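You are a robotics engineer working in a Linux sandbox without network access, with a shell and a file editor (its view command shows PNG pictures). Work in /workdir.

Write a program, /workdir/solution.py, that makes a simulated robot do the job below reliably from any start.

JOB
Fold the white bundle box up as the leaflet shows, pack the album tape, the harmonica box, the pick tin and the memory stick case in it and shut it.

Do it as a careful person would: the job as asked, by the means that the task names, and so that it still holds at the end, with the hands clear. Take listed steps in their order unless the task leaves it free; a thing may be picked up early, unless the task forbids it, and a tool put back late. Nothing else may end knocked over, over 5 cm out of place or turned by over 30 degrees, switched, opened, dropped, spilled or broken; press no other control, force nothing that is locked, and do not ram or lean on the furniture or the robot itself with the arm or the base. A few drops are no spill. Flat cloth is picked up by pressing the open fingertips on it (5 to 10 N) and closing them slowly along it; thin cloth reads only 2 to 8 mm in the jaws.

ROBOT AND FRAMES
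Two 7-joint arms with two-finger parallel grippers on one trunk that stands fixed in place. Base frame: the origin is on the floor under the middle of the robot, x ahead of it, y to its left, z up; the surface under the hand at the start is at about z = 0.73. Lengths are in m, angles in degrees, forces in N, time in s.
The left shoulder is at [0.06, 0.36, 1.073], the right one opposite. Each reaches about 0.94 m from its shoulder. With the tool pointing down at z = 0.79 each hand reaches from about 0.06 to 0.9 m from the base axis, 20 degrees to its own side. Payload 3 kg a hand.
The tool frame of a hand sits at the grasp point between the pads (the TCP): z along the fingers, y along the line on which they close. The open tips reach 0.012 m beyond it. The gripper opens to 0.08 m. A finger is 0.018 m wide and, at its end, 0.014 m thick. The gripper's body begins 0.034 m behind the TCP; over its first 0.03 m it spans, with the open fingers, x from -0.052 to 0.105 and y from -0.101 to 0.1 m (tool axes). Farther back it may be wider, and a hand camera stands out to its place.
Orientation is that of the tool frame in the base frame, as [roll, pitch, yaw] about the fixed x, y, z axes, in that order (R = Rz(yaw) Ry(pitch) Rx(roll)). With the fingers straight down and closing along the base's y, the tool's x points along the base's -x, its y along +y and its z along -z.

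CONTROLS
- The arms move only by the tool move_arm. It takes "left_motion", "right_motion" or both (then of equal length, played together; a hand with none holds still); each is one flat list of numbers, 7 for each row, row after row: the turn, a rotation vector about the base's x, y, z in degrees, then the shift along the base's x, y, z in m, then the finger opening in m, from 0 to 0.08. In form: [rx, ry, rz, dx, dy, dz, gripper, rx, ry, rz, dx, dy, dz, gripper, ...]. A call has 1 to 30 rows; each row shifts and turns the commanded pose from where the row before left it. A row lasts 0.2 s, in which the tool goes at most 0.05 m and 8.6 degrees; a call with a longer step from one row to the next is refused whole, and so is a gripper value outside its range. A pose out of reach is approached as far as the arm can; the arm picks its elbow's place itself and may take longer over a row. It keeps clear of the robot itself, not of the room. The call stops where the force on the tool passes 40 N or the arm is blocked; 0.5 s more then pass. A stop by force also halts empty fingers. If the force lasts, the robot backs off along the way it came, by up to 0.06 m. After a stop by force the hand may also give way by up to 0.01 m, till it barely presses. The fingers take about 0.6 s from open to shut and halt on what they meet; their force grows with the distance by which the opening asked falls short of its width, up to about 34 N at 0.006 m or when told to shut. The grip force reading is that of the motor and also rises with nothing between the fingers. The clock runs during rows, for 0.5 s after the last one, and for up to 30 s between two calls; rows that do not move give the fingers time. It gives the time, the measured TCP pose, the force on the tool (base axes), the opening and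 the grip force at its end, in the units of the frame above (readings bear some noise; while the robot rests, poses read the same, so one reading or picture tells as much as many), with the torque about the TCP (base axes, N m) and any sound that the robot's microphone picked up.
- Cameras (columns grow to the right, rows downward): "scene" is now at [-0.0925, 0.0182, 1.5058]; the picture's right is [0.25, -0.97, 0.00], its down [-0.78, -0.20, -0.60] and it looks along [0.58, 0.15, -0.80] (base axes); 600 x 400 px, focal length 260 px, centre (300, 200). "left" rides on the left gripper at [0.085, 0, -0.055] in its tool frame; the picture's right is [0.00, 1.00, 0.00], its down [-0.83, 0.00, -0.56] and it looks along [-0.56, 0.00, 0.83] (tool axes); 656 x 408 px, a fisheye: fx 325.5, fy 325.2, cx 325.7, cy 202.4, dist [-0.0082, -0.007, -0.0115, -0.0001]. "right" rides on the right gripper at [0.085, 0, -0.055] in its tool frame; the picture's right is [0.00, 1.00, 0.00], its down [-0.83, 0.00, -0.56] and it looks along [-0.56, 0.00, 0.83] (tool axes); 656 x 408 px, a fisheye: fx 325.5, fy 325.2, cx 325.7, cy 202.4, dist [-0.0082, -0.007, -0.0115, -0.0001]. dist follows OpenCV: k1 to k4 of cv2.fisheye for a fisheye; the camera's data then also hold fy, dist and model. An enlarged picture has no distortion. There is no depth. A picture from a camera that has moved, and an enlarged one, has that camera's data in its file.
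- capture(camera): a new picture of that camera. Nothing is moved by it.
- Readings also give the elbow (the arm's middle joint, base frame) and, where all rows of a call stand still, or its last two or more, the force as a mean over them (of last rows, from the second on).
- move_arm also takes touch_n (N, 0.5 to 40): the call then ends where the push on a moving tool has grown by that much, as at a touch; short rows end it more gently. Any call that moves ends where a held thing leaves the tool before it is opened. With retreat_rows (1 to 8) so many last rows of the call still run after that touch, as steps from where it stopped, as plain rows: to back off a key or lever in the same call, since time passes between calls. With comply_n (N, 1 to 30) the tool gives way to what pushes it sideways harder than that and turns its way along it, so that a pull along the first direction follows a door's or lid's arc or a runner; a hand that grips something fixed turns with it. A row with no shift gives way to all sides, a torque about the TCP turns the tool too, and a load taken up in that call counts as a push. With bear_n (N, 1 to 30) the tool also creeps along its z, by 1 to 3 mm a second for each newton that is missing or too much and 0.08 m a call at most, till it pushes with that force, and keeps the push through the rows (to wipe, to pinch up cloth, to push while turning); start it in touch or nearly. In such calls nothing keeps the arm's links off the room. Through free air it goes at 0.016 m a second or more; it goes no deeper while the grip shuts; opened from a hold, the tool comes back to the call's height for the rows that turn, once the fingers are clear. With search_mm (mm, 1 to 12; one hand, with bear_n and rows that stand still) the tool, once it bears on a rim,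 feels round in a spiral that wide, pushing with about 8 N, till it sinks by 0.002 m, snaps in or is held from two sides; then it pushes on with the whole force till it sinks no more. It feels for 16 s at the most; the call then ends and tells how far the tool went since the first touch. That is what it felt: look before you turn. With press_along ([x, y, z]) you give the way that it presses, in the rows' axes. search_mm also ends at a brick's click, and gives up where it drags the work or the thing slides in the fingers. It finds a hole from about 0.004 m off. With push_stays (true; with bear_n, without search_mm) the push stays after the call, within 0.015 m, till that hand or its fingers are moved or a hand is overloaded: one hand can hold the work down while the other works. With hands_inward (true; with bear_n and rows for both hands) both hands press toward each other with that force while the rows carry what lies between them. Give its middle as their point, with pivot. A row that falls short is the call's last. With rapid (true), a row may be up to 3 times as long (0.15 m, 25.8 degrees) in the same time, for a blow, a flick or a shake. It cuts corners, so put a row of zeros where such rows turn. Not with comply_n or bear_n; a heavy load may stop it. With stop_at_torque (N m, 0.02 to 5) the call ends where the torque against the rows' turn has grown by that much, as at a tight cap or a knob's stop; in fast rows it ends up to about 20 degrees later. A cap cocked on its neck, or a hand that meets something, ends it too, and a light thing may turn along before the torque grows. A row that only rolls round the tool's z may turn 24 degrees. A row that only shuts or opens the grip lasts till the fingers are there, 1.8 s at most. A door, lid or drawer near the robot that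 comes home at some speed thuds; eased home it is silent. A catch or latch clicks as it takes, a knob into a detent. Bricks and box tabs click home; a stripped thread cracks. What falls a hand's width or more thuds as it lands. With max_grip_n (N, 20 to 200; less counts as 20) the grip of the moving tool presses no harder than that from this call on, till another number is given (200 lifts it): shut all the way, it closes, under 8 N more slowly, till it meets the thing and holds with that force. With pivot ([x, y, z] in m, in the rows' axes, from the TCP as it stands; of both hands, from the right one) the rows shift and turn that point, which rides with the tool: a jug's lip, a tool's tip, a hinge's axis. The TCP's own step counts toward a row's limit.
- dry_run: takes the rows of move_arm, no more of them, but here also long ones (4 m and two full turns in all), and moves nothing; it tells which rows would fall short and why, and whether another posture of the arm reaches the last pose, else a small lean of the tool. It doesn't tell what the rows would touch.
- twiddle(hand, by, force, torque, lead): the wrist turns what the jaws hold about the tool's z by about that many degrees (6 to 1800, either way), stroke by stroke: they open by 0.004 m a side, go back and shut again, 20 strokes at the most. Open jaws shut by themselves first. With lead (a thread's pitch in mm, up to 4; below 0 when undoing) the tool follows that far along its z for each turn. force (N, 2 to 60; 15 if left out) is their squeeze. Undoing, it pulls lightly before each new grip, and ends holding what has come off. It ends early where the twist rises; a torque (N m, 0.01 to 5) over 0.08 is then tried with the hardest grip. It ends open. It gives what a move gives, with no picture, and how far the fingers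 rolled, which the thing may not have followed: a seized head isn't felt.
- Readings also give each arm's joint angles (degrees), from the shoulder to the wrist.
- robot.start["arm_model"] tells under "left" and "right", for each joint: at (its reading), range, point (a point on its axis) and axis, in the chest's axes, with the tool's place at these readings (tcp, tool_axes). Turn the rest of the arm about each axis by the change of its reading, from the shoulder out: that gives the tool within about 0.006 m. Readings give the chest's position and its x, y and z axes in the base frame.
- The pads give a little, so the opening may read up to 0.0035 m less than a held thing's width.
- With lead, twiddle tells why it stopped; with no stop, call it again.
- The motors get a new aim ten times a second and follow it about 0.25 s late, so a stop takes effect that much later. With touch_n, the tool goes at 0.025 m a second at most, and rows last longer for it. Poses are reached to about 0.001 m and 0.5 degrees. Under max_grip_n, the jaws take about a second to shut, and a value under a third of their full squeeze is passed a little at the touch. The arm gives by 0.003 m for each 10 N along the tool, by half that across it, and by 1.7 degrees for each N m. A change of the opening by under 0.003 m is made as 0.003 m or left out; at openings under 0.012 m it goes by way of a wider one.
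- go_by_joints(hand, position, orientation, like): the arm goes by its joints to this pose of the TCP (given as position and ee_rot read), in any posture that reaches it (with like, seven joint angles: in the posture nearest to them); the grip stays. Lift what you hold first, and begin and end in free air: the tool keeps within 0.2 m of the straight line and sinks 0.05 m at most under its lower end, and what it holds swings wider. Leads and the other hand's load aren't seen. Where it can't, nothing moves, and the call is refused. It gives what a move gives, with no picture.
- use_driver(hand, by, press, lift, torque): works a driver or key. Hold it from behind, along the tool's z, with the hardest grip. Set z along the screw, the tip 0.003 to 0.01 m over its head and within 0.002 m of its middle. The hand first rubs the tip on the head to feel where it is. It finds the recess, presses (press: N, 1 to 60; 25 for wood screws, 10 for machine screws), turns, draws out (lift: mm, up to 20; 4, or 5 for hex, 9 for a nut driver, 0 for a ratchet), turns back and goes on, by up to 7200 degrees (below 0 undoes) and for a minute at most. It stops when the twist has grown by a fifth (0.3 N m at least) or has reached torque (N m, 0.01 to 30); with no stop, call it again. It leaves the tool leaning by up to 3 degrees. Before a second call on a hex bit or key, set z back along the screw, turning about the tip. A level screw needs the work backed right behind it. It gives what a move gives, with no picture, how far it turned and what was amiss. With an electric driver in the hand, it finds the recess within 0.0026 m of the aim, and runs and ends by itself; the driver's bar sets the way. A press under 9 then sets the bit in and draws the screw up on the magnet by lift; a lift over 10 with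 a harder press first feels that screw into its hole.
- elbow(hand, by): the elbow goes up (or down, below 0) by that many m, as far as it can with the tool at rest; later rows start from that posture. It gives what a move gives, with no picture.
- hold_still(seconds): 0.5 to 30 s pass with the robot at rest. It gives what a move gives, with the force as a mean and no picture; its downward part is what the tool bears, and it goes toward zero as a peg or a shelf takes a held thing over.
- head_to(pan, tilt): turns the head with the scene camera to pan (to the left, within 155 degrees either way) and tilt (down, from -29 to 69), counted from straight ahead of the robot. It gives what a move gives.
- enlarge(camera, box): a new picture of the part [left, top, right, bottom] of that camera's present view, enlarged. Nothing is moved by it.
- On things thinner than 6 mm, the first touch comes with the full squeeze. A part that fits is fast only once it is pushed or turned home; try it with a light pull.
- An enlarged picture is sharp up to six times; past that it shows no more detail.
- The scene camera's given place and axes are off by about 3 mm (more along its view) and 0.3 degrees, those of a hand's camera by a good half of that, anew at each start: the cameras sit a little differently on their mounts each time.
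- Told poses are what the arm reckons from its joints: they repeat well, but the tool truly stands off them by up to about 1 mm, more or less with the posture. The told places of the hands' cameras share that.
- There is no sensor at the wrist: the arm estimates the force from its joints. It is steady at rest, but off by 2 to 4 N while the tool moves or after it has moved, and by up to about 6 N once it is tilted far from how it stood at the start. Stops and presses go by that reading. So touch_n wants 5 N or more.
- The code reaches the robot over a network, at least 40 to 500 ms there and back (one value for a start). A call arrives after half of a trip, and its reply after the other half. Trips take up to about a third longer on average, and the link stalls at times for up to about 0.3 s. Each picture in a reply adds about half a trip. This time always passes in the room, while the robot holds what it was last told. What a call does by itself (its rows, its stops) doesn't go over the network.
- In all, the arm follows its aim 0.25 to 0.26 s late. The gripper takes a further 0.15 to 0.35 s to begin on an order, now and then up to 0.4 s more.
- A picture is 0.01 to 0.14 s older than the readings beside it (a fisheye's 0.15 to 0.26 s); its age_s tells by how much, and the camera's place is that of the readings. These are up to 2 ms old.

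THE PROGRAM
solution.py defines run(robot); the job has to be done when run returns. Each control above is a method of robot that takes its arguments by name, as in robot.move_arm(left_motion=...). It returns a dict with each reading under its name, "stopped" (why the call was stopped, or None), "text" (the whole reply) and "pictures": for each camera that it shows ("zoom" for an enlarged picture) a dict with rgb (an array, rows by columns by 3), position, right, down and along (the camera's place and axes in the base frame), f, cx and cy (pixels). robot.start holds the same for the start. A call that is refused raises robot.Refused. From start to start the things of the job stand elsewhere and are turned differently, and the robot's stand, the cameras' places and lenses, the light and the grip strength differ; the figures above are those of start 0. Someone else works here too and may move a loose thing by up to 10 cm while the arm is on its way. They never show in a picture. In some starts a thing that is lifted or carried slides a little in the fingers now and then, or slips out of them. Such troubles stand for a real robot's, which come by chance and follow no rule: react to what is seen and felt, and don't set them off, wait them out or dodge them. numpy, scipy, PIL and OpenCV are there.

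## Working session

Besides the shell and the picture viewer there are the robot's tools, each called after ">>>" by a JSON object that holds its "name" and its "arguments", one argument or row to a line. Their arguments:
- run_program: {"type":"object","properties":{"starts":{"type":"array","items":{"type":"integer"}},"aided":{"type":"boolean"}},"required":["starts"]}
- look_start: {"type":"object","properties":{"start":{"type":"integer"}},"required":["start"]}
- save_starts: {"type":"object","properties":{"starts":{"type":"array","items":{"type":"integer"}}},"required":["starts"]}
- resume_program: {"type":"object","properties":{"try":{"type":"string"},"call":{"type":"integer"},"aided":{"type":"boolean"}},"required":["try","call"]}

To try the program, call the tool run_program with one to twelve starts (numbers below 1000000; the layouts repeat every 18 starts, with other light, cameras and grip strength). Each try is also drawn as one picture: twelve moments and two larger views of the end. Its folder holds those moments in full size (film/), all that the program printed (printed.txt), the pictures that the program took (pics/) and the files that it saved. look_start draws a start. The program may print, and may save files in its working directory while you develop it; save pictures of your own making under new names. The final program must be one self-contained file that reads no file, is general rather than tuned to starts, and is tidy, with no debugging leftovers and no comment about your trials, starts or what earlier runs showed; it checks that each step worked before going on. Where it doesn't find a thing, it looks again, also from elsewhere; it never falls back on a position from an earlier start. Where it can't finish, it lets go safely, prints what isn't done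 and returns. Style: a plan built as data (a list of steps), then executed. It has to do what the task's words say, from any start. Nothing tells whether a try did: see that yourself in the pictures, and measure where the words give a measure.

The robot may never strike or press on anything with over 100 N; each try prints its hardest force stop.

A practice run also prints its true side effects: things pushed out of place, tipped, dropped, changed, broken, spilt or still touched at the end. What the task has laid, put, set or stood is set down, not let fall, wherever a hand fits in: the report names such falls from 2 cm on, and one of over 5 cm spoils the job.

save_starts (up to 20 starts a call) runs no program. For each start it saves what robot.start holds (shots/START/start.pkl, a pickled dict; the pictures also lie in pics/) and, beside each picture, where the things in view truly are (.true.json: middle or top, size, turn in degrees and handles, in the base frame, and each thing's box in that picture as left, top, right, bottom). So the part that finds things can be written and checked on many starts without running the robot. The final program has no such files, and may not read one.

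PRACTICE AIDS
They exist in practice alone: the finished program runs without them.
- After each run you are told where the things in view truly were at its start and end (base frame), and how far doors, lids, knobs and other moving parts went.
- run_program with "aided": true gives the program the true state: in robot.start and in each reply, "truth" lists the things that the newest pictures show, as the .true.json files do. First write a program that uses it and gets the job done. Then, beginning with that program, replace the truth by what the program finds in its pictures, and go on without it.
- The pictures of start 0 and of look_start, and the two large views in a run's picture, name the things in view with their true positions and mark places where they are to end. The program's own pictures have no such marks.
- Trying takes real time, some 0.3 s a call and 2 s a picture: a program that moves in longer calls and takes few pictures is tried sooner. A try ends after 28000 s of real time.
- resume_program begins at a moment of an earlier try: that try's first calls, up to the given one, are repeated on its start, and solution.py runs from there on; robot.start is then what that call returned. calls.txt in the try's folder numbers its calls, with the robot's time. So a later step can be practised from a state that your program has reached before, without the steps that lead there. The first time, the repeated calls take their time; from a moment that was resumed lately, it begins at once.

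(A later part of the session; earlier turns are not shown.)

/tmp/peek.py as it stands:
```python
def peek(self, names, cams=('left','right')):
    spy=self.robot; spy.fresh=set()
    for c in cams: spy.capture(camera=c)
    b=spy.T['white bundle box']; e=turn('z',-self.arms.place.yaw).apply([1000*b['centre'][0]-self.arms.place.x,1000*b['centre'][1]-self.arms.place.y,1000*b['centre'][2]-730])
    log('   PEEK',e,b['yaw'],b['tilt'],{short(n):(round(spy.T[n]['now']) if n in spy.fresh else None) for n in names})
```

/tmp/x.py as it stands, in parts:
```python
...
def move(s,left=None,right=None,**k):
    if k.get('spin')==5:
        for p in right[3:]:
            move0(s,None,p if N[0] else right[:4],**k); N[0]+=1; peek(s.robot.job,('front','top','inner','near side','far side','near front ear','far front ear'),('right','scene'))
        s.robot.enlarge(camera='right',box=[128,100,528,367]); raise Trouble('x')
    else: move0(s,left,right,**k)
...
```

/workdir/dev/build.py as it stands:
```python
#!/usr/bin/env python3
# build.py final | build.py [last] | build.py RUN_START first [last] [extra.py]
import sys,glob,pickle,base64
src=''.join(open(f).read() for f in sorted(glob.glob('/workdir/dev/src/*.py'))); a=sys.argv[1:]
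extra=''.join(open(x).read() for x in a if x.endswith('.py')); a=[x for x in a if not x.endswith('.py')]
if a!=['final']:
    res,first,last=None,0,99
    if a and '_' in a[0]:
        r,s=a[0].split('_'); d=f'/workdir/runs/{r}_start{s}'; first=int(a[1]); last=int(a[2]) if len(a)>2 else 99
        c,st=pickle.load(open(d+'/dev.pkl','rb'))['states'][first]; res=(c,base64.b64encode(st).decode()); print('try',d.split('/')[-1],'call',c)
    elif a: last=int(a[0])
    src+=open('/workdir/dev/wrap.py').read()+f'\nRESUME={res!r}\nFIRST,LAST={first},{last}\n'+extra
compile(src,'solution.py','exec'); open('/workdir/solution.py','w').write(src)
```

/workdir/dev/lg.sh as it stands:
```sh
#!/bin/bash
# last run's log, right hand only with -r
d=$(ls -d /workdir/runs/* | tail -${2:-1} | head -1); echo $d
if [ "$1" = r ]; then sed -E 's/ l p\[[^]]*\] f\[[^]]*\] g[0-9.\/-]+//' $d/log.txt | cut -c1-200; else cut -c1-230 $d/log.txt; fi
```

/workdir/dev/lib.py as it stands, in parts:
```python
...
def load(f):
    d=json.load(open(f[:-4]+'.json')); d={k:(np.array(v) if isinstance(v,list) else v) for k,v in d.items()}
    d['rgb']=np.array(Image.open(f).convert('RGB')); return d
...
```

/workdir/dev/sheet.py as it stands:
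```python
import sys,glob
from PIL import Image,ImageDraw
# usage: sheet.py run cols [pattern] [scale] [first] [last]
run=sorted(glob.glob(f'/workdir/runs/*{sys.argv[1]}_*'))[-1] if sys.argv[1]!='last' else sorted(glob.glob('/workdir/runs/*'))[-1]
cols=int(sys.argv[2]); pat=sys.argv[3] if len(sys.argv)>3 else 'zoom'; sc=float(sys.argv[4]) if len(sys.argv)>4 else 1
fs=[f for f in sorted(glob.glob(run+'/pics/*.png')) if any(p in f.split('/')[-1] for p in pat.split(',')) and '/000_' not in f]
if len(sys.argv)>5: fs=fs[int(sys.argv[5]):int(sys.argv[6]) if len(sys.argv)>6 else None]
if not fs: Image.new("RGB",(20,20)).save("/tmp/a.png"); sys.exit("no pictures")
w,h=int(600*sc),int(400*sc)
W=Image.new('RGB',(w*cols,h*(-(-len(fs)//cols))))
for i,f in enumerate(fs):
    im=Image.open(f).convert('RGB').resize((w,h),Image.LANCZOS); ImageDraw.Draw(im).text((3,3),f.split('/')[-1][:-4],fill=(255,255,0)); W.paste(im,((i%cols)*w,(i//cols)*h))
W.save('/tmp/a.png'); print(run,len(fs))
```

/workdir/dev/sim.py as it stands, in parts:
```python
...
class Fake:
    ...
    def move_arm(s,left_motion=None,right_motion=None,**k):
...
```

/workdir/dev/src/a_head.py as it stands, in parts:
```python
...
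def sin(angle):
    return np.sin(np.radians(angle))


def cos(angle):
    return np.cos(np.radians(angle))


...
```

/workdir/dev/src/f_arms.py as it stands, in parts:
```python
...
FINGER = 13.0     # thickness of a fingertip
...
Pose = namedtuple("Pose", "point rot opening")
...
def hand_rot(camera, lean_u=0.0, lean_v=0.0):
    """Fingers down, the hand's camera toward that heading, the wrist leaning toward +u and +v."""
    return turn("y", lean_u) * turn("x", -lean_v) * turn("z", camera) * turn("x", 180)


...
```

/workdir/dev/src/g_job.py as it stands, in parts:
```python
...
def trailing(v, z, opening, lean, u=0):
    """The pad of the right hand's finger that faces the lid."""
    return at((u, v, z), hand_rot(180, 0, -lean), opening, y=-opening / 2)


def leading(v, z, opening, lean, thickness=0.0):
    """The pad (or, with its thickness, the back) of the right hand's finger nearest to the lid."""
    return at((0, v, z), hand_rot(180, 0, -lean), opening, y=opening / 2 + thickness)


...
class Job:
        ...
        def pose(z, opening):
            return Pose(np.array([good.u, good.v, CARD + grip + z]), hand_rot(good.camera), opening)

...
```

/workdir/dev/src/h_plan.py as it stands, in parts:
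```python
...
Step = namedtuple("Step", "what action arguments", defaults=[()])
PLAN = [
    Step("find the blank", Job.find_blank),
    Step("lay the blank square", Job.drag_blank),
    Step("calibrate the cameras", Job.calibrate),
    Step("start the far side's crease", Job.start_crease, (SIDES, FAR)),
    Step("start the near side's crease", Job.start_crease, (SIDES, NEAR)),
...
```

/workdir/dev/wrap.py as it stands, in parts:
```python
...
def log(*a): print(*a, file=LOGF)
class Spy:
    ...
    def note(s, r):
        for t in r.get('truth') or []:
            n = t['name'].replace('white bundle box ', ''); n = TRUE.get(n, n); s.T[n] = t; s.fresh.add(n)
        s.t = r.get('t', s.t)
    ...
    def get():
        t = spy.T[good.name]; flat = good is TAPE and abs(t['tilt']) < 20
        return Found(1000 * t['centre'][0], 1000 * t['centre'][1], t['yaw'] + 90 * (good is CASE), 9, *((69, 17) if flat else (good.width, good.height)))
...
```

```bash
cd /workdir/dev; cat > /tmp/lk.py <<'E'
def on_inner(front, lean, opening):
    return Pose(np.array([0, -86.5 - 58 * cos(front) - 36 * sin(lean), 1.5 + 58 * sin(front) + 36 * cos(lean)]), hand_rot(180, 0, -lean), opening)
def lock(self):
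    arms = self.arms
    def pk(): peek(self,('front','top','inner'),('right',))
    def go(spots,**k):
        arms.move(right=[s if isinstance(s,Pose) else trailing(*s) for s in spots],**k); log('   spot',spots[-1] if not isinstance(spots[-1],Pose) else ''); pk()
    arms.move(right=[trailing(-205, 90, 80, 3), trailing(-203, 8, 80, 3)])
    go([(v,z,80,3) for v,z in ((-200, -0.5), (-188, -0.5), (-186, 12), (-180.5, 24), (-173, 32))],step=3,hold=1)
    go([(-187,25,80,3),(-199,14,80,3),(-198,9,80,3)],step=6,hold=1)
    go([(-187,9,80,3),(-181.4,20,80,3),(-173.4,29,80,3)],step=3,hold=1)
    go([(-160,37,80,3),(-144.5,39,80,3)],step=4,hold=1)
    go([(-133,37,80,3),(-124,32,80,3)],step=4,hold=3)
    go([(-145,38,80,10),on_inner(0,20,80),on_inner(0,20,0)],step=12,hold=3)
    go([on_inner(a,20-a*.45,0) for a in (15,30,48,65)],step=6,spin=4,hold=3)
    go([on_inner(50,-2,0),on_inner(35,0,10),on_inner(30,0,60),(-175,30,80,22),(-160,14,80,28)],step=12,hold=1)
    go([(-140,16,80,28),(-130,27,80,28),(-117,38,80,26),(-102,44,80,25),(-87,46,80,25)],step=5,hold=1)
    go([(-87,49,80,38),(-87,49,52,38)],step=4,spin=4,hold=3)
    for s in [(-87,44,50,22),(-87,34,48,10),(-88,24,42,3),(-88,16,32,0),(-88,13,20,0),(-88,13,12,0),(-86,13,6,0),(-89,11,12,0),(-89,3,12,0)]:
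        go([s],step=3,spin=3,hold=2)
    arms.move(right=[leading(-76, 12, 14, 0), leading(-68, 12, 30, 0), leading(-68, 90, 30, 0)], step=15); pk()
PLAN[14]=Step('lock',lock)
E
python3 build.py 085_8 14 14 /tmp/peek.py /tmp/lk.py
```

```text
try 085_start8 call 107
```

>>> {"name": "resume_program", "arguments": {
  "try": "085_start8",
  "call": 107,
  "aided": true
}}

```text
start 8: the program ran to its end; ended at 234 s after 42 calls; force stops 0; side effects: bundle is still touched; bundle back is still touched; bundle right back ear is still touched; bundle left back ear is still touched; picture: runs/091_start8/film.png
truly, at the start (base frame, m): white bundle box middle [0.561, 0.267, 0.731], turned -2.0 degrees; album tape middle [0.572, -0.175, 0.773], turned -173.0 degrees; white bundle box inside top [0.562, 0.269, 0.733], turned -2.0 degrees; harmonica box middle [0.561, -0.085, 0.751], turned -173.0 degrees; pick tin middle [0.599, 0.005, 0.748], turned -173.0 degrees; memory stick case middle [0.505, -0.007, 0.747], turned -173.0 degrees; bundle goods board middle [0.56, -0.08, 0.742], turned -173.0 degrees; white bundle box front wall middle [0.558, 0.155, 0.731], turned to -0.0 degrees (shut 90.0, open 0.0); white bundle box wall top middle [0.557, 0.126, 0.731], turned to -0.0 degrees (shut 90.0, open 0.0); white bundle box left side middle [0.429, 0.271, 0.731], turned to 0.0 degrees (shut 90.0, open 0.0); white bundle box back wall middle [0.565, 0.379, 0.731], turned to -0.0 degrees (shut 90.0, open 0.0); white bundle box right side middle [0.694, 0.263, 0.731], turned to 0.0 degrees (shut 90.0, open 0.0); white bundle box inner wall middle [0.556, 0.097, 0.731], turned to -0.0 degrees (shut 90.0, open 0.0); white bundle box left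 front ear middle [0.426, 0.158, 0.731], turned to -0.0 degrees (shut 90.0, open 0.0); white bundle box right front ear middle [0.69, 0.15, 0.731], turned to -0.0 degrees (shut 90.0, open 0.0); white bundle box left back ear middle [0.433, 0.383, 0.731], turned to 0.0 degrees (shut 90.0, open 0.0)
truly, at the end (base frame, m): white bundle box middle [0.524, 0.302, 0.731], turned 0.0 degrees; album tape middle [0.572, -0.175, 0.773], turned -173.0 degrees; white bundle box inside top [0.524, 0.304, 0.733], turned 0.0 degrees; harmonica box middle [0.561, -0.085, 0.751], turned -173.0 degrees; pick tin middle [0.599, 0.005, 0.748], turned -173.0 degrees; memory stick case middle [0.505, -0.007, 0.747], turned -173.0 degrees; white bundle box back wall middle [0.524, 0.414, 0.731], turned to 0.1 degrees (shut 90.0, open 0.0); white bundle box inner wall middle [0.524, 0.2, 0.793], turned to 83.2 degrees (shut 90.0, open 0.0); white bundle box wall top middle [0.524, 0.182, 0.775], turned to 6.3 degrees (shut 90.0, open 0.0); white bundle box left back ear middle [0.445, 0.383, 0.758], turned to 93.6 degrees (shut 90.0, open 0.0); white bundle box right back ear middle [0.602, 0.384, 0.758], turned to 92.8 degrees (shut 90.0, open 0.0); white bundle box front wall middle [0.524, 0.2, 0.752], turned to 51.6 degrees (shut 90.0, open 0.0); white bundle box left front ear middle [0.446, 0.219, 0.758], turned to 89.6 degrees (shut 90.0, open 0.0); white bundle box right front ear middle [0.602, 0.218, 0.758], turned to 89.0 degrees (shut 90.0, open 0.0); white bundle box left side middle [0.417, 0.302, 0.757], turned to 88.6 degrees (shut 90.0, open 0.0); white bundle box right side middle [0.631, 0.302, 0.757], turned to 88.6 degrees (shut 90.0, open 0.0)
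truly, parts that move: white bundle box front wall turns from 90 (shut) to 0 (open) degrees: -0 at the start, -0.1 to 90.5 on the way, 51.6 at the end; white bundle box wall top turns from 90 (shut) to 0 (open) degrees: -0 at the start, -0 to 18.5 on the way, 6.3 at the end; white bundle box left side turns from 90 (shut) to 0 (open) degrees: 0 at the start, 0 to 90.9 on the way, 88.6 at the end; white bundle box back wall turns from 90 (shut) to 0 (open) degrees: -0 at the start, -0 to 1.8 on the way, 0.1 at the end; white bundle box right side turns from 90 (shut) to 0 (open) degrees: 0 at the start, 0 to 90.1 on the way, 88.6 at the end; white bundle box inner wall turns from 90 (shut) to 0 (open) degrees: -0 at the start, -0 to 140.1 on the way, 83.2 at the end; white bundle box left front ear turns from 90 (shut) to 0 (open) degrees: -0 at the start, -0 to 92.2 on the way, 89.6 at the end; white bundle box right front ear turns from 90 (shut) to 0 (open) degrees: -0 at the start, -0 to 94.6 on the way, 89 at the end
14 234
```

```bash
cd /workdir; dev/lg.sh r | grep -v spot | head -52 | sed -e ':a;N;$!ba;s/ *\n *PEEK/ PEEK/g' | cut -c1-250; python3 dev/sheet.py last 5 right 0.6 1
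```

```text
/workdir/runs/091_start8
== 14 lock (call 107)
   108 move t178.2 r p[   0.2 -163.7   21.6] f[-0.5 -2.1 -0.4] g80.0/0 
   109 move t183.4 r p[   1.6 -139.5   46.7] f[ -0.4 -17.6   7. ] g80.0/0 PEEK [0.4 4.  1. ] 0.0 0 {'front': 0, 'top': 18, 'inner': 20}
   111 move t185.6 r p[  -0.1 -158.4   23. ] f[ 0.  -1.3 -0.5] g80.0/0 PEEK [0.4 3.  1. ] 0.0 0 {'front': 0, 'top': 4, 'inner': 5}
   113 move t189.3 r p[   2.  -141.2   43.3] f[ -2.3 -16.7   4.2] g80.0/0 PEEK [1.4 4.  1. ] 0.0 0 {'front': 0, 'top': 17, 'inner': 19}
   115 move t191.7 r p[   1.6 -107.2   54.1] f[ 2.1 -6.7  4.1] g80.0/0 PEEK [1.4 4.  1. ] 0.0 0 {'front': 0, 'top': 17, 'inner': 67}
   117 move t194.2 r p[  1.  -86.4  48.1] f[ 2.1 -4.7  3.1] g80.0/0 PEEK [1.4 4.  1. ] 0.0 0 {'front': 0, 'top': 15, 'inner': 103}
   119 move t199.2 r p[   0.  -155.5   34.8] f[-0.7  1.7 -0.3] g2.8/23 PEEK [1.4 2.  1. ] 0.0 0 {'front': 0, 'top': 7, 'inner': 61}
   121 move t203.3 r p[   1.4 -109.4   89.5] f[ 1.2 -6.9  0.8] g2.8/23 PEEK [1.4 2.  4. ] 0.0 2 {'front': 55, 'top': 6, 'inner': 38}
   123 move t206.7 r p[   0.4 -130.9   42.9] f[ 0.5 -1.2 -1. ] g80.0/0 PEEK [1.4 2.  1. ] 0.0 0 {'front': 24, 'top': 6, 'inner': 52}
   125 move t211.5 r p[  0.3 -58.   74.6] f[ 1.5 -3.8  0.4] g80.0/0 PEEK [1.4 2.  1. ] 0.0 0 {'front': 86, 'top': 6, 'inner': 52}
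   127 move t214.9 r p[  0.2 -76.9  74.4] f[ 1.4 -6.6  0.4] g55.9/14 PEEK [1.4 2.  2. ] 0.0 1 {'front': 82, 'top': 3, 'inner': 64}
   129 move t217.1 r p[ -0.  -70.2  67.2] f[-0.2 -5.4  5.9] g52.9/11 PEEK [1.4 2.  1. ] 0.0 0 {'front': 84, 'top': 4, 'inner': 79}
   131 move t219.2 r p[  0.2 -67.1  53.9] f[-0.1 -5.7  7.4] g49.7/8 PEEK [1.4 2.  1. ] 0.0 0 {'front': 84, 'top': 9, 'inner': 97}
   133 move t221.6 r p[ -0.2 -69.3  37.8] f[-0.6 -1.5 -1.5] g40.7/19 stopped in row 7 (right hand): the held thing left the tool; the commanded pose is now the measured one
   134 move t222.6 r p[  0.3 -69.1  37.8] f[-1.5 -4.7  1.1] g40.7/18 PEEK [1.4 3.  1. ] 0.0 0 {'front': 84, 'top': 7, 'inner': 123}
   136 move t224.4 r p[  0.3 -69.   32.1] f[1.4 5.3 2. ] g36.3/18 PEEK [1.4 3.  1. ] 0.0 0 {'front': 87, 'top': 6, 'inner': 132}
   138 move t226.1 r p[ -1.2 -74.2  25. ] f[ 0.  10.7 -1.5] g28.5/20 PEEK [ 0.4 -0.   1. ] 0.0 0 {'front': 90, 'top': 9, 'inner': 139}
   140 move t227.5 r p[ -2.  -76.3  25. ] f[-1.  15.1 -0.3] g28.5/21 PEEK [-0.6 -2.   1. ] 0.0 0 {'front': 90, 'top': 9, 'inner': 140}
   142 move t228.8 r p[ -2.1 -76.8  24.9] f[-1.5 16.3 -0.4] g28.5/20 PEEK [-0.5 -3.   1. ] 0.0 0 {'front': 90, 'top': 9, 'inner': 140}
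   144 move t230.1 r p[ -2.1 -76.9  24.7] f[-1.6 16.5 -0.4] g28.5/20 PEEK [-0.5 -3.   1. ] 0.0 0 {'front': 90, 'top': 9, 'inner': 140}
   146 move t231.7 r p[ -1.9 -77.9  24.8] f[-9.8  3.4 15.1] g26.5/20 PEEK [-0.5 -3.   1. ] 0.0 0 {'front': 90, 'top': 12, 'inner': 140}
   148 move t233.9 r p[  0.6 -83.8 102.3] f[ 0.6 -0.7 -1.1] g30.4/0 PEEK [ 0.4 -2.   1. ] 0.0 0 {'front': 52, 'top': 6, 'inner': 83}
/workdir/runs/091_start8 19
```

```bash
cd /workdir/dev; cat > /tmp/lk.py <<'E'
def on_inner(front, lean, opening):
    return Pose(np.array([0, -86.5 - 58 * cos(front) - 36 * sin(lean), 1.5 + 58 * sin(front) + 36 * cos(lean)]), hand_rot(180, 0, -lean), opening)
def lock(self):
    arms = self.arms
    def pk(): peek(self,('front','top','inner'),('right',))
    def go(spots,**k):
        arms.move(right=[s if isinstance(s,Pose) else trailing(*s) for s in spots],**k); log('   spot',spots[-1] if not isinstance(spots[-1],Pose) else ''); pk()
    arms.move(right=[trailing(-205, 90, 80, 3), trailing(-203, 8, 80, 3)])
    go([(v,z,80,3) for v,z in ((-200, -0.5), (-188, -0.5), (-186, 12), (-180.5, 24), (-173, 32))],step=3,hold=1)
    go([(-187,25,80,3),(-199,12,80,3),(-198,5,80,3)],step=6,hold=1)
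    go([(-189,5,80,3),(-186,12,80,3),(-181.4,20,80,3),(-173.4,29,80,3)],step=3,hold=1)
    go([(-160,37,80,3),(-144.5,39,80,3),(-133,37,80,3),(-121,31,80,3)],step=4,hold=3)
    go([(-145,38,80,10),on_inner(0,20,80),on_inner(0,20,0)],step=12,hold=3)
    go([on_inner(a,20-a*.45,0) for a in (15,30,48,65)],step=6,spin=4,hold=3)
    go([on_inner(50,-2,0),on_inner(35,0,10),on_inner(30,0,30),leading(-125,95,30,5),leading(-165,90,0,20,FINGER),leading(-155,33,0,20,FINGER)],step=20,hold=1)
    go([leading(*s,FINGER) for s in ((-139,34,0,20),(-126,47.5,0,20),(-111,57.5,0,20))],step=5,hold=1)
    go([leading(*s,FINGER) for s in ((-93,64,10,20),(-75,66.5,18,20),(-55,66,24,20))],step=5,hold=1)
    for s in [(-56,54,33,15),(-53,41,35,8),(-56,27,32,3),(-64,15,24,0),(-72,11.5,16,0),(-77,11.5,10,0),(-80,11.5,5,0),(-77,10,12,0),(-77,3,12,0)]:
        go([leading(*s)],step=3,spin=3,hold=2)
    arms.move(right=[leading(-76, 12, 14, 0), leading(-68, 12, 30, 0), leading(-68, 90, 30, 0)], step=15); pk()
PLAN[14]=Step('lock',lock)
E
python3 build.py 085_8 14 14 /tmp/peek.py /tmp/lk.py
cat > lp.sh <<'E'
/workdir/dev/lg.sh ${1:-r} | grep -v spot | sed -e ':a;N;$!ba;s/ *\n *PEEK/ PEEK/g' | sed 's/stopped in row/STOP/; s/the commanded pose is now the measured one//' | cut -c1-230
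E
chmod +x lp.sh
```

```text
try 085_start8 call 107
```

>>> {"name": "resume_program", "arguments": {
  "try": "085_start8",
  "call": 107,
  "aided": true
}}

```text
start 8: the program ran to its end; ended at 233 s after 39 calls; force stops 0; side effects: bundle is still touched; bundle back is still touched; bundle right back ear is still touched; bundle left back ear is still touched; picture: runs/092_start8/film.png
truly, at the start (base frame, m): white bundle box middle [0.561, 0.267, 0.731], turned -2.0 degrees; album tape middle [0.572, -0.175, 0.773], turned -173.0 degrees; white bundle box inside top [0.562, 0.269, 0.733], turned -2.0 degrees; harmonica box middle [0.561, -0.085, 0.751], turned -173.0 degrees; pick tin middle [0.599, 0.005, 0.748], turned -173.0 degrees; memory stick case middle [0.505, -0.007, 0.747], turned -173.0 degrees; bundle goods board middle [0.56, -0.08, 0.742], turned -173.0 degrees; white bundle box front wall middle [0.558, 0.155, 0.731], turned to -0.0 degrees (shut 90.0, open 0.0); white bundle box wall top middle [0.557, 0.126, 0.731], turned to -0.0 degrees (shut 90.0, open 0.0); white bundle box left side middle [0.429, 0.271, 0.731], turned to 0.0 degrees (shut 90.0, open 0.0); white bundle box back wall middle [0.565, 0.379, 0.731], turned to -0.0 degrees (shut 90.0, open 0.0); white bundle box right side middle [0.694, 0.263, 0.731], turned to 0.0 degrees (shut 90.0, open 0.0); white bundle box inner wall middle [0.556, 0.097, 0.731], turned to -0.0 degrees (shut 90.0, open 0.0); white bundle box left front ear middle [0.426, 0.158, 0.731], turned to -0.0 degrees (shut 90.0, open 0.0); white bundle box right front ear middle [0.69, 0.15, 0.731], turned to -0.0 degrees (shut 90.0, open 0.0); white bundle box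 left back ear middle [0.433, 0.383, 0.731], turned to 0.0 degrees (shut 90.0, open 0.0)
truly, at the end (base frame, m): white bundle box middle [0.524, 0.305, 0.731], turned 0.0 degrees; album tape middle [0.572, -0.175, 0.773], turned -173.0 degrees; white bundle box inside top [0.524, 0.306, 0.733], turned 0.0 degrees; harmonica box middle [0.561, -0.085, 0.751], turned -173.0 degrees; pick tin middle [0.599, 0.005, 0.748], turned -173.0 degrees; memory stick case middle [0.505, -0.007, 0.747], turned -173.0 degrees; white bundle box back wall middle [0.525, 0.417, 0.731], turned to 0.1 degrees (shut 90.0, open 0.0); white bundle box inner wall middle [0.524, 0.209, 0.788], turned to 76.0 degrees (shut 90.0, open 0.0); white bundle box wall top middle [0.524, 0.186, 0.775], turned to 28.8 degrees (shut 90.0, open 0.0); white bundle box left back ear middle [0.446, 0.388, 0.757], turned to 90.5 degrees (shut 90.0, open 0.0); white bundle box front wall middle [0.524, 0.202, 0.752], turned to 52.1 degrees (shut 90.0, open 0.0); white bundle box right back ear middle [0.603, 0.388, 0.757], turned to 90.5 degrees (shut 90.0, open 0.0); white bundle box left front ear middle [0.447, 0.221, 0.757], turned to 88.9 degrees (shut 90.0, open 0.0); white bundle box right front ear middle [0.602, 0.221, 0.758], turned to 88.8 degrees (shut 90.0, open 0.0); white bundle box left side middle [0.418, 0.305, 0.757], turned to 89.3 degrees (shut 90.0, open 0.0); white bundle box right side middle [0.631, 0.305, 0.757], turned to 89.1 degrees (shut 90.0, open 0.0)
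truly, parts that move: white bundle box front wall turns from 90 (shut) to 0 (open) degrees: -0 at the start, -0 to 90.6 on the way, 52.1 at the end; white bundle box wall top turns from 90 (shut) to 0 (open) degrees: -0 at the start, -0 to 57.3 on the way, 28.8 at the end; white bundle box left side turns from 90 (shut) to 0 (open) degrees: 0 at the start, 0 to 90.6 on the way, 89.3 at the end; white bundle box back wall turns from 90 (shut) to 0 (open) degrees: -0 at the start, -0 to 2 on the way, 0.1 at the end; white bundle box right side turns from 90 (shut) to 0 (open) degrees: 0 at the start, 0 to 90.2 on the way, 89.1 at the end; white bundle box inner wall turns from 90 (shut) to 0 (open) degrees: -0 at the start, -0 to 135.4 on the way, 76 at the end; white bundle box left front ear turns from 90 (shut) to 0 (open) degrees: -0 at the start, -0 to 93 on the way, 88.9 at the end; white bundle box right front ear turns from 90 (shut) to 0 (open) degrees: -0 at the start, -0 to 94.6 on the way, 88.8 at the end
14 233
```

```bash
cd /workdir; dev/lp.sh | head -40
```

```text
/workdir/runs/092_start8
== 14 lock (call 107)
   108 move t178.2 r p[   0.2 -163.7   21.6] f[-0.5 -2.1 -0.4] g80.0/0 
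   109 move t183.4 r p[   1.8 -139.9   46.3] f[  0.7 -16.3   5.6] g80.0/0 PEEK [0.4 4.  1. ] 0.0 0 {'front': 0, 'top': 18, 'inner': 19}
   111 move t185.8 r p[   0.6 -158.9   18.8] f[-0.6 -1.6  0.4] g80.0/0 PEEK [0.4 3.  1. ] 0.0 0 {'front': 0, 'top': 5, 'inner': 5}
   113 move t189.9 r p[   1.7 -139.7   42.7] f[ -0.5 -13.7   3.3] g80.0/0 PEEK [0.4 3.  1. ] 0.0 0 {'front': 1, 'top': 19, 'inner': 19}
   115 move t194.1 r p[  0.3 -82.6  46.3] f[ 0.9 -4.9  2.1] g80.0/0 PEEK [0.4 3.  1. ] 0.0 0 {'front': 0, 'top': 18, 'inner': 108}
   117 move t198.8 r p[  -0.5 -155.5   35.2] f[ 1.   2.  -0.8] g2.8/23 PEEK [0.4 1.  1. ] 0.0 0 {'front': 1, 'top': 8, 'inner': 60}
   119 move t202.8 r p[   1.7 -109.3   89.9] f[ 1.1 -6.9  1. ] g2.8/23 PEEK [1.4 2.  4. ] 0.0 2 {'front': 55, 'top': 7, 'inner': 37}
   121 move t205.9 r p[  -0.6 -172.2   39.9] f[-0.6  0.3 -2. ] g0.0/18 PEEK [1.4 2.  1. ] 0.0 0 {'front': 25, 'top': 7, 'inner': 50}
   123 move t209.1 r p[  -0.7 -129.4   64. ] f[-1.7 -3.5  1.1] g0.0/18 PEEK [1.4 2.  1. ] 0.0 0 {'front': 57, 'top': 9, 'inner': 58}
   125 move t212.0 r p[ -0.  -84.9  69.8] f[-0.4 -4.   2.3] g24.2/0 PEEK [1.4 2.  1. ] 0.0 0 {'front': 91, 'top': 12, 'inner': 68}
   127 move t213.8 r p[ -0.6 -75.7  62.5] f[-0.8 -1.8  2.3] g33.1/0 PEEK [1.4 2.  1. ] 0.0 0 {'front': 90, 'top': 14, 'inner': 86}
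   129 move t215.7 r p[ -0.9 -73.2  52.2] f[-0.1  0.2  3.6] g36.3/0 PEEK [1.4 2.  1. ] 0.0 0 {'front': 90, 'top': 17, 'inner': 104}
   131 move t218.5 r p[ -0.9 -74.8  39.3] f[-0.6 -5.1  3.8] g24.8/6 PEEK [1.4 2.  1. ] 0.0 0 {'front': 90, 'top': 16, 'inner': 131}
   133 move t220.4 r p[  0.  -75.7  32.7] f[ 0. -1.  9.] g22.3/4 PEEK [0.4 1.  1. ] 0.0 0 {'front': 90, 'top': 20, 'inner': 135}
   135 move t222.5 r p[ -0.5 -78.1  29.4] f[ 1.4  0.5 10.2] g17.7/9 PEEK [0.4 1.  1. ] 0.0 0 {'front': 90, 'top': 33, 'inner': 131}
   137 move t224.4 r p[ -0.1 -80.5  27.6] f[1.  0.3 7.6] g12.9/12 PEEK [0.4 1.  1. ] 0.0 0 {'front': 91, 'top': 46, 'inner': 127}
   139 move t226.7 r p[ -0.2 -82.4  25.9] f[ 0.4 -0.9  5.3] g9.2/13 PEEK [0.4 1.  1. ] 0.0 0 {'front': 91, 'top': 57, 'inner': 122}
   141 move t228.4 r p[ -1.6 -81.8  23.3] f[-2.6  1.3  2.6] g12.6/1 PEEK [0.4 1.  1. ] 0.0 0 {'front': 90, 'top': 54, 'inner': 121}
   143 move t230.1 r p[ -1.6 -81.4  23. ] f[-4.1 -2.1 14. ] g12.4/1 PEEK [0.4 1.  1. ] 0.0 0 {'front': 90, 'top': 57, 'inner': 119}
   145 move t232.6 r p[ -1.  -83.8 102.1] f[-0.5 -0.7 -0.6] g30.4/0 PEEK [0.4 1.  1. ] 0.0 0 {'front': 52, 'top': 29, 'inner': 76}
```

```bash
cd /workdir/dev; cat > /tmp/lk.py <<'E'
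def lock(self):
    arms = self.arms
    def pk(): peek(self,('front','top','inner'),('right',))
    def go(spots,**k):
        arms.move(right=[s if isinstance(s,Pose) else trailing(*s) for s in spots],**k); log('   spot',spots[-1] if not isinstance(spots[-1],Pose) else ''); pk()
    arms.move(right=[trailing(-205, 90, 80, 3), trailing(-203, 8, 80, 3)])
    go([(v,z,80,3) for v,z in ((-200, -0.5), (-188, -0.5), (-186, 12), (-180.5, 24), (-173, 32))],step=3,hold=1)
    go([(-187,25,80,3),(-199,12,80,3),(-198,5,80,3)],step=6,hold=1)
    go([(-189,5,80,3),(-186,12,80,3),(-181.4,20,80,3),(-173.4,29,80,3),(-160,37,80,3),(-146,39,80,3),(-137,38,80,3)],step=4,hold=3)
    go([(-165,38,80,10),(-190,25,80,20),(-180,10,80,28)],step=12,hold=1)
    go([(-150,10,80,28),(-145,30,80,28)],step=4,hold=1)
    go([(-132,51,80,24),(-111,67,70,18),(-96,71,50,12)],step=5,hold=2)
    go([(-140,80,40,12),(-175,95,20,15),leading(-175,90,0,20,FINGER),leading(-160,42,0,20,FINGER)],step=20,hold=1)
    go([leading(*s,FINGER) for s in ((-139,42,0,20),(-126,52,0,20),(-111,61,0,20))],step=6,hold=1)
    go([leading(*s,FINGER) for s in ((-93,67,10,20),(-75,69,18,20),(-55,68,24,20))],step=5,hold=1)
    for s in [(-54,54,35,15),(-50,39,38,8),(-53.5,24,34,2),(-62,12.5,26,-4),(-70,12,18,0),(-76,13,10,4),(-81,13,4,4),(-77,10,12,0),(-77,3,12,0),(-77,-1,12,0)]:
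        go([leading(*s)],step=3,spin=3,hold=2)
    arms.move(right=[leading(-76, 12, 14, 0), leading(-68, 12, 30, 0), leading(-68, 90, 30, 0)], step=15); pk()
PLAN[14]=Step('lock',lock)
E
python3 build.py 085_8 14 14 /tmp/peek.py /tmp/lk.py
```

```text
try 085_start8 call 107
```

>>> {"name": "resume_program", "arguments": {
  "try": "085_start8",
  "call": 107,
  "aided": true
}}

```text
start 8: the program ran to its end; ended at 230 s after 41 calls; force stops 0; side effects: bundle is still touched; bundle back is still touched; bundle right back ear is still touched; bundle left back ear is still touched; picture: runs/093_start8/film.png
truly, at the start (base frame, m): white bundle box middle [0.561, 0.267, 0.731], turned -2.0 degrees; album tape middle [0.572, -0.175, 0.773], turned -173.0 degrees; white bundle box inside top [0.562, 0.269, 0.733], turned -2.0 degrees; harmonica box middle [0.561, -0.085, 0.751], turned -173.0 degrees; pick tin middle [0.599, 0.005, 0.748], turned -173.0 degrees; memory stick case middle [0.505, -0.007, 0.747], turned -173.0 degrees; bundle goods board middle [0.56, -0.08, 0.742], turned -173.0 degrees; white bundle box front wall middle [0.558, 0.155, 0.731], turned to -0.0 degrees (shut 90.0, open 0.0); white bundle box wall top middle [0.557, 0.126, 0.731], turned to -0.0 degrees (shut 90.0, open 0.0); white bundle box left side middle [0.429, 0.271, 0.731], turned to 0.0 degrees (shut 90.0, open 0.0); white bundle box back wall middle [0.565, 0.379, 0.731], turned to -0.0 degrees (shut 90.0, open 0.0); white bundle box right side middle [0.694, 0.263, 0.731], turned to 0.0 degrees (shut 90.0, open 0.0); white bundle box inner wall middle [0.556, 0.097, 0.731], turned to -0.0 degrees (shut 90.0, open 0.0); white bundle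 box left front ear middle [0.426, 0.158, 0.731], turned to -0.0 degrees (shut 90.0, open 0.0); white bundle box right front ear middle [0.69, 0.15, 0.731], turned to -0.0 degrees (shut 90.0, open 0.0); white bundle box left back ear middle [0.433, 0.383, 0.731], turned to 0.0 degrees (shut 90.0, open 0.0)
truly, at the end (base frame, m): white bundle box middle [0.523, 0.304, 0.731], turned -1.0 degrees; album tape middle [0.572, -0.175, 0.773], turned -173.0 degrees; white bundle box inside top [0.523, 0.306, 0.733], turned -1.0 degrees; harmonica box middle [0.561, -0.085, 0.751], turned -173.0 degrees; pick tin middle [0.599, 0.005, 0.748], turned -173.0 degrees; memory stick case middle [0.505, -0.007, 0.747], turned -173.0 degrees; white bundle box back wall middle [0.525, 0.416, 0.731], turned to 0.1 degrees (shut 90.0, open 0.0); white bundle box inner wall middle [0.522, 0.207, 0.79], turned to 75.6 degrees (shut 90.0, open 0.0); white bundle box wall top middle [0.522, 0.185, 0.775], turned to 25.1 degrees (shut 90.0, open 0.0); white bundle box left back ear middle [0.446, 0.387, 0.757], turned to 92.4 degrees (shut 90.0, open 0.0); white bundle box front wall middle [0.522, 0.201, 0.752], turned to 52.0 degrees (shut 90.0, open 0.0); white bundle box right back ear middle [0.603, 0.386, 0.757], turned to 90.4 degrees (shut 90.0, open 0.0); white bundle box left front ear middle [0.445, 0.221, 0.757], turned to 88.8 degrees (shut 90.0, open 0.0); white bundle box right front ear middle [0.6, 0.219, 0.757], turned to 88.7 degrees (shut 90.0, open 0.0); white bundle box left side middle [0.417, 0.305, 0.757], turned to 89.1 degrees (shut 90.0, open 0.0); white bundle box right side middle [0.63, 0.303, 0.757], turned to 89.1 degrees (shut 90.0, open 0.0)
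truly, parts that move: white bundle box front wall turns from 90 (shut) to 0 (open) degrees: -0 at the start, -0.1 to 90.7 on the way, 52 at the end; white bundle box wall top turns from 90 (shut) to 0 (open) degrees: -0 at the start, -0 to 49.7 on the way, 25.1 at the end; white bundle box left side turns from 90 (shut) to 0 (open) degrees: 0 at the start, 0 to 90.6 on the way, 89.1 at the end; white bundle box back wall turns from 90 (shut) to 0 (open) degrees: -0 at the start, -0 to 3.5 on the way, 0.1 at the end; white bundle box right side turns from 90 (shut) to 0 (open) degrees: 0 at the start, 0 to 90.1 on the way, 89.1 at the end; white bundle box inner wall turns from 90 (shut) to 0 (open) degrees: -0 at the start, -0 to 135.6 on the way, 75.6 at the end; white bundle box left front ear turns from 90 (shut) to 0 (open) degrees: -0 at the start, -0 to 95.6 on the way, 88.8 at the end; white bundle box right front ear turns from 90 (shut) to 0 (open) degrees: -0 at the start, -0 to 95.8 on the way, 88.7 at the end
14 230
```

```bash
cd /workdir; dev/lp.sh | head -40
```

```text
/workdir/runs/093_start8
== 14 lock (call 107)
   108 move t178.2 r p[   0.2 -163.7   21.6] f[-0.5 -2.1 -0.4] g80.0/0 
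   109 move t183.4 r p[   1.6 -139.5   46.7] f[ -0.4 -17.6   7. ] g80.0/0 PEEK [0.4 4.  1. ] 0.0 0 {'front': 0, 'top': 18, 'inner': 20}
   111 move t185.8 r p[   0.1 -158.3   19. ] f[ 1.3 -1.5 -0.1] g80.0/0 PEEK [0.4 3.  1. ] 0.0 0 {'front': 0, 'top': 5, 'inner': 5}
   113 move t191.7 r p[  0.7 -99.7  52.8] f[ 0.2 -6.6  1.1] g80.0/0 PEEK [0.4 3.  1. ] 0.0 0 {'front': 2, 'top': 19, 'inner': 75}
   115 move t194.1 r p[  -0.  -150.7   39.6] f[-0.9 -0.7 -0.5] g80.0/0 PEEK [0.4 3.  1. ] 0.0 0 {'front': 1, 'top': 7, 'inner': 36}
   117 move t197.7 r p[  -0.7 -116.5   58.7] f[ 1.  -2.  -0.9] g80.0/0 PEEK [0.4 3.  7. ] 0.0 3 {'front': 6, 'top': 10, 'inner': 44}
   119 move t201.2 r p[ -0.5 -75.1  88.1] f[ 0.8 -1.3 -0.9] g50.6/1 PEEK [0.4 3.  5. ] 0.0 2 {'front': 69, 'top': 11, 'inner': 44}
   121 move t204.2 r p[  -0.5 -177.5   48.4] f[ 0.8 -0.8 -0.2] g0.0/16 PEEK [0.4 2.  1. ] 0.0 0 {'front': 32, 'top': 7, 'inner': 36}
   123 move t207.1 r p[  -0.5 -129.1   67.6] f[ 1.5 -3.6 -0.3] g0.0/16 PEEK [0.4 2.  2. ] 0.0 0 {'front': 59, 'top': 8, 'inner': 38}
   125 move t209.9 r p[ -1.1 -85.4  72.4] f[ 0.2 -5.8  2.7] g22.8/0 PEEK [0.4 2.  1. ] 0.0 0 {'front': 91, 'top': 15, 'inner': 54}
   127 move t212.0 r p[ -0.7 -75.7  64.1] f[ 1.4 -4.4  4.7] g34.5/0 PEEK [0.4 2.  1. ] 0.0 0 {'front': 91, 'top': 21, 'inner': 75}
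   129 move t214.0 r p[ -1.4 -71.   50.3] f[2.5 0.7 2.9] g38.6/0 PEEK [0.4 2.  1. ] 0.0 0 {'front': 91, 'top': 19, 'inner': 101}
   131 move t216.1 r p[ -1.8 -71.2  36.8] f[1.  0.8 3.8] g34.0/1 PEEK [0.4 2.  1. ] 0.0 0 {'front': 87, 'top': 18, 'inner': 124}
   133 move t217.9 r p[ -2.  -73.2  28. ] f[0.5 0.  5.2] g26.2/1 PEEK [0.4 2.  1. ] 0.0 0 {'front': 90, 'top': 20, 'inner': 136}
   135 move t219.9 r p[ -3.3 -77.6  25.4] f[1.1 3.  3. ] g20.0/9 PEEK [0.4 1.  1. ] 0.0 0 {'front': 90, 'top': 31, 'inner': 132}
   137 move t221.3 r p[ -2.9 -80.3  24.6] f[ 0.8  5.4 -0.4] g15.6/14 PEEK [ 0.4 -0.   1. ] 0.0 0 {'front': 91, 'top': 39, 'inner': 129}
   139 move t222.6 r p[ -3.  -82.6  24.3] f[1.8 6.2 0.2] g11.5/23 PEEK [ 0.4 -0.   1. ] -1.0 0 {'front': 91, 'top': 49, 'inner': 126}
   141 move t224.6 r p[ -2.3 -81.8  23.9] f[-0.6  4.3  0.5] g13.3/6 PEEK [-0.6 -0.   1. ] -1.0 0 {'front': 90, 'top': 48, 'inner': 125}
   143 move t226.2 r p[ -2.2 -81.7  23.6] f[-5.7 -2.4 14.1] g13.1/6 PEEK [-0.6 -0.   1. ] -1.0 0 {'front': 90, 'top': 49, 'inner': 124}
   145 move t227.6 r p[ -2.2 -81.6  23.5] f[-6.5 -5.  21.3] g13.3/5 PEEK [-0.6 -0.   1. ] -1.0 0 {'front': 90, 'top': 50, 'inner': 123}
   147 move t230.3 r p[ -1.6 -85.7 101.6] f[ 0.5 -1.6 -2.8] g30.4/0 PEEK [-0.6 -0.   1. ] -1.0 0 {'front': 52, 'top': 25, 'inner': 76}
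```

```bash
cd /workdir; python3 - <<'E'
import pickle,glob
for f in sorted(glob.glob('runs/*/dev.pkl')):
    J=pickle.load(open(f,'rb')).get('joints',[])
    for h in('left','right'):
        shut=[r[h+'_finger_force'] for c,r in J if r[h+'_opening']<0.0005]; card=[r[h+'_finger_force'] for c,r in J if 0.0015<r[h+'_opening']<0.004]
        if shut or card: print(f.split('/')[1],h,shut[:5],card[:5])
E
grep -h "finger_force" -r runs/0[0-7]*/calls.txt | head -3; head -c 600 runs/059_start13/calls.txt
```

```text
079_start4 left [24.4, 24.3, 24.5, 0.1] []
079_start4 right [26.7, 26.2, 26.5, 26.3] []
079_start8 left [15.8, 15.8, 16.2, 15.8, 15.8] []
079_start8 right [17.9, 18.2, 17.7, 18.4, 18.1] []
080_start4 left [24.4, 24.3, 24.0, 24.5, 24.1] []
080_start4 right [26.7, 26.2, 26.3, 26.3, 26.5] []
081_start4 left [24.4, 24.7, 24.5, 24.1] []
081_start4 right [26.7, 26.2, 26.5, 26.3] []
083_start4 left [24.4, 24.3, 24.0, 24.2, 24.0] []
083_start4 right [26.7, 26.8, 26.2, 26.4, 26.7] []
083_start8 left [15.8, 15.8, 16.1, 16.4, 15.8] []
083_start8 right [17.9, 17.9, 17.8, 18.2, 17.6] []
085_start4 left [24.4, 24.7, 24.0, 24.4, 24.1] []
085_start4 right [26.7, 26.2, 26.3, 26.3, 26.2] []
085_start8 left [15.8, 16.3, 16.2, 15.9, 16.3] []
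085_start8 right [17.9, 18.2, 17.7, 18.4, 17.9] [23.1, 23.1]
086_start8 right [16.3] []
087_start8 right [16.3] []
088_start8 right [16.3] []
089_start8 right [16.3] []
091_start8 right [] [23.1, 23.1]
092_start8 right [18.2, 18.0] [23.0, 22.6]
093_start8 right [16.1, 16.1] []
1 2.9 s move_arm
2 5.2 s move_arm
3 7.3 s move_arm
4 9.3 s move_arm
5 9.5 s capture
6 9.8 s capture
7 16.0 s move_arm
8 17.9 s move_arm
9 20.0 s move_arm
10 22.0 s move_arm
11 26.1 s move_arm
12 26.3 s capture
13 28.1 s move_arm
14 29.2 s move_arm
15 30.7 s move_arm
16 32.7 s move_arm
17 34.8 s move_arm
18 35.0 s capture
19 36.9 s move_arm
20 37.1 s capture
21 39.0 s move_arm
22 39.2 s capture
23 41.0 s move_arm
24 41.3 s capture
25 43.1 s move_arm
26 44.9 s move_arm
27 45.1 s capture
28 46.7 s move_arm
29 47.9 s move_arm
30 49.4 s move_arm
31 51.3 s move_arm
32 53.5 s move_arm
33 53.7 s captu
```

```bash
cd /workdir; ls shots | tr '\n' ' '; python3 - <<'E'
import pickle
d=pickle.load(open('shots/8/start.pkl','rb')); print([k for k in d]); print(d['text'][:1500])
E
```

```text
0 1 10 11 12 13 14 15 16 17 2 3 4 5 6 7 8 9 ['stopped', 'text', 't', 'left_position', 'left_ee_rot', 'left_force', 'left_moment', 'left_opening', 'left_finger_force', 'left_joint angles', 'left_elbow', 'right_position', 'right_ee_rot', 'right_force', 'right_moment', 'right_opening', 'right_finger_force', 'right_joint angles', 'right_elbow', 'chest position', 'chest axes', 'head pan, tilt', 'pictures', 'arm_model']
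t: 0.0
left_position: [0.5552, 0.2521, 1.0296]
left_ee_rot: [-180.0, 0.0, 180.0]
left_force: [0.0, 0.0, 0.0]
left_moment: [0.0, 0.0, 0.0]
left_opening: 0.08
left_finger_force: 0.1
left_joint angles: [5.2, -4.3, 7.0, 130.0, 0.6, 54.2, 11.9]
left_elbow: [0.117, 0.3449, 1.394]
right_position: [0.5987, -0.1917, 0.9795]
right_ee_rot: [180.0, 0.0, -179.9]
right_force: [0.0, 0.0, 0.0]
right_moment: [0.0, 0.0, 0.0]
right_opening: 0.08
right_finger_force: 0.0
right_joint angles: [13.4, 8.9, 4.1, 121.5, -0.8, 49.6, 17.9]
right_elbow: [0.1861, -0.3239, 1.3719]
chest position: [0.0001, -0.0001, 1.073]
chest axes: [[1.0, 0.0004, 0.0], [-0.0004, 1.0, 0.0], [0.0, 0.0, 1.0]]
head pan, tilt: [10.2, 48.6]
```

```bash
cd /workdir/dev; cat > /tmp/lk.py <<'E'
def lock(self):
    arms = self.arms
    def pk(): peek(self,('front','top','inner'),('right',))
    arms.note(self.robot.move_arm(right_motion=[0,0,0,0,0,.001,0],max_grip_n=20))
    arms.move(right=leading(-180, 55, 0, 15, FINGER))
    arms.move(right=[leading(*spot, FINGER) for spot in ((-150, 60, 0, 18), (-122, 68, 0, 20), (-95, 75, 20, 20))], step=8)
    arms.move(right=[leading(*spot, FINGER) for spot in ((-78, 76, 30, 20), (-66, 73, 30, 20), (-55.5, 66, 30, 20))]
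              + [leading(*spot) for spot in ((-56, 55, 38, 15), (-46, 49, 46, 10), (-36, 42, 56, 5), (-39.7, 26.7, 52, 0), (-47.8, 17, 44, -2), (-56, 10.5, 36, -4),(-64,10,27,-5))], step=4, spin=5, hold=2)
    pk()
    def squeeze(lean, by=6, z=12):
        w=arms.pose('right').opening
        p=trailing(-88.5, z, w, lean)._replace(opening=max(0,w-by))
        arms.move(right=p, step=2, spin=2, hold=2); pk()
    for lean in (-4,-4,1,6,11,15,15):
        squeeze(lean)
        if arms.pose('right').opening<10.5: break
    squeeze(0,1); squeeze(0,-4,8); squeeze(0,0,2)
    arms.move(right=[leading(-76, 12, 14, 0), leading(-68, 12, 30, 0), leading(-68, 90, 30, 0)], step=15); pk()
PLAN[15]=Step('lock',lock)
E
python3 build.py 085_8 15 15 /tmp/peek.py /tmp/lk.py
```

```text
try 085_start8 call 115
```

>>> {"name": "resume_program", "arguments": {
  "try": "085_start8",
  "call": 115,
  "aided": true
}}

```text
start 8: the program ran to its end; ended at 230 s after 29 calls; force stops 0; side effects: bundle is still touched; bundle back is still touched; bundle right back ear is still touched; bundle left back ear is still touched; picture: runs/094_start8/film.png
truly, at the start (base frame, m): white bundle box middle [0.561, 0.267, 0.731], turned -2.0 degrees; album tape middle [0.572, -0.175, 0.773], turned -173.0 degrees; white bundle box inside top [0.562, 0.269, 0.733], turned -2.0 degrees; harmonica box middle [0.561, -0.085, 0.751], turned -173.0 degrees; pick tin middle [0.599, 0.005, 0.748], turned -173.0 degrees; memory stick case middle [0.505, -0.007, 0.747], turned -173.0 degrees; bundle goods board middle [0.56, -0.08, 0.742], turned -173.0 degrees; white bundle box front wall middle [0.558, 0.155, 0.731], turned to -0.0 degrees (shut 90.0, open 0.0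); white bundle box wall top middle [0.557, 0.126, 0.731], turned to -0.0 degrees (shut 90.0, open 0.0); white bundle box left side middle [0.429, 0.271, 0.731], turned to 0.0 degrees (shut 90.0, open 0.0); white bundle box back wall middle [0.565, 0.379, 0.731], turned to -0.0 degrees (shut 90.0, open 0.0); white bundle box right side middle [0.694, 0.263, 0.731], turned to 0.0 degrees (shut 90.0, open 0.0); white bundle box inner wall middle [0.556, 0.097, 0.731], turned to -0.0 degrees (shut 90.0, open 0.0); white bundle box left front ear middle [0.426, 0.158, 0.731], turned to -0.0 degrees (shut 90.0, open 0.0); white bundle box right front ear middle [0.69, 0.15, 0.731], turned to -0.0 degrees (shut 90.0, open 0.0); white bundle box left back ear middle [0.433, 0.383, 0.731], turned to 0.0 degrees (shut 90.0, open 0.0)
truly, at the end (base frame, m): white bundle box middle [0.524, 0.306, 0.731], turned 0.0 degrees; album tape middle [0.572, -0.175, 0.773], turned -173.0 degrees; white bundle box inside top [0.524, 0.307, 0.733], turned 0.0 degrees; harmonica box middle [0.561, -0.085, 0.751], turned -173.0 degrees; pick tin middle [0.599, 0.005, 0.748], turned -173.0 degrees; memory stick case middle [0.505, -0.007, 0.747], turned -173.0 degrees; white bundle box back wall middle [0.525, 0.418, 0.731], turned to 0.1 degrees (shut 90.0, open 0.0); white bundle box wall top middle [0.524, 0.222, 0.784], turned to 70.1 degrees (shut 90.0, open 0.0); white bundle box inner wall middle [0.524, 0.227, 0.76], turned to 104.8 degrees (shut 90.0, open 0.0); white bundle box left back ear middle [0.447, 0.392, 0.756], turned to 84.6 degrees (shut 90.0, open 0.0); white bundle box front wall middle [0.524, 0.219, 0.757], turned to 89.5 degrees (shut 90.0, open 0.0); white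 bundle box right back ear middle [0.603, 0.389, 0.757], turned to 88.3 degrees (shut 90.0, open 0.0); white bundle box right front ear middle [0.601, 0.222, 0.757], turned to 89.6 degrees (shut 90.0, open 0.0); white bundle box left front ear middle [0.447, 0.223, 0.757], turned to 89.6 degrees (shut 90.0, open 0.0); white bundle box left side middle [0.418, 0.306, 0.757], turned to 90.9 degrees (shut 90.0, open 0.0); white bundle box right side middle [0.631, 0.305, 0.757], turned to 89.9 degrees (shut 90.0, open 0.0)
truly, parts that move: white bundle box front wall turns from 90 (shut) to 0 (open) degrees: -0 at the start, -0 to 91.1 on the way, 89.5 at the end; white bundle box wall top turns from 90 (shut) to 0 (open) degrees: -0 at the start, -0 to 97.1 on the way, 70.1 at the end; white bundle box left side turns from 90 (shut) to 0 (open) degrees: 0 at the start, 0 to 90.9 on the way, 90.9 at the end; white bundle box back wall turns from 90 (shut) to 0 (open) degrees: -0 at the start, -0 to 0.1 on the way, 0.1 at the end; white bundle box right side turns from 90 (shut) to 0 (open) degrees: 0 at the start, 0 to 90.2 on the way, 89.9 at the end; white bundle box inner wall turns from 90 (shut) to 0 (open) degrees: -0 at the start, -0 to 106.1 on the way, 104.8 at the end; white bundle box left front ear turns from 90 (shut) to 0 (open) degrees: -0 at the start, -0 to 107.9 on the way, 89.6 at the end; white bundle box right front ear turns from 90 (shut) to 0 (open) degrees: -0 at the start, -0 to 108.2 on the way, 89.6 at the end
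15 230
```

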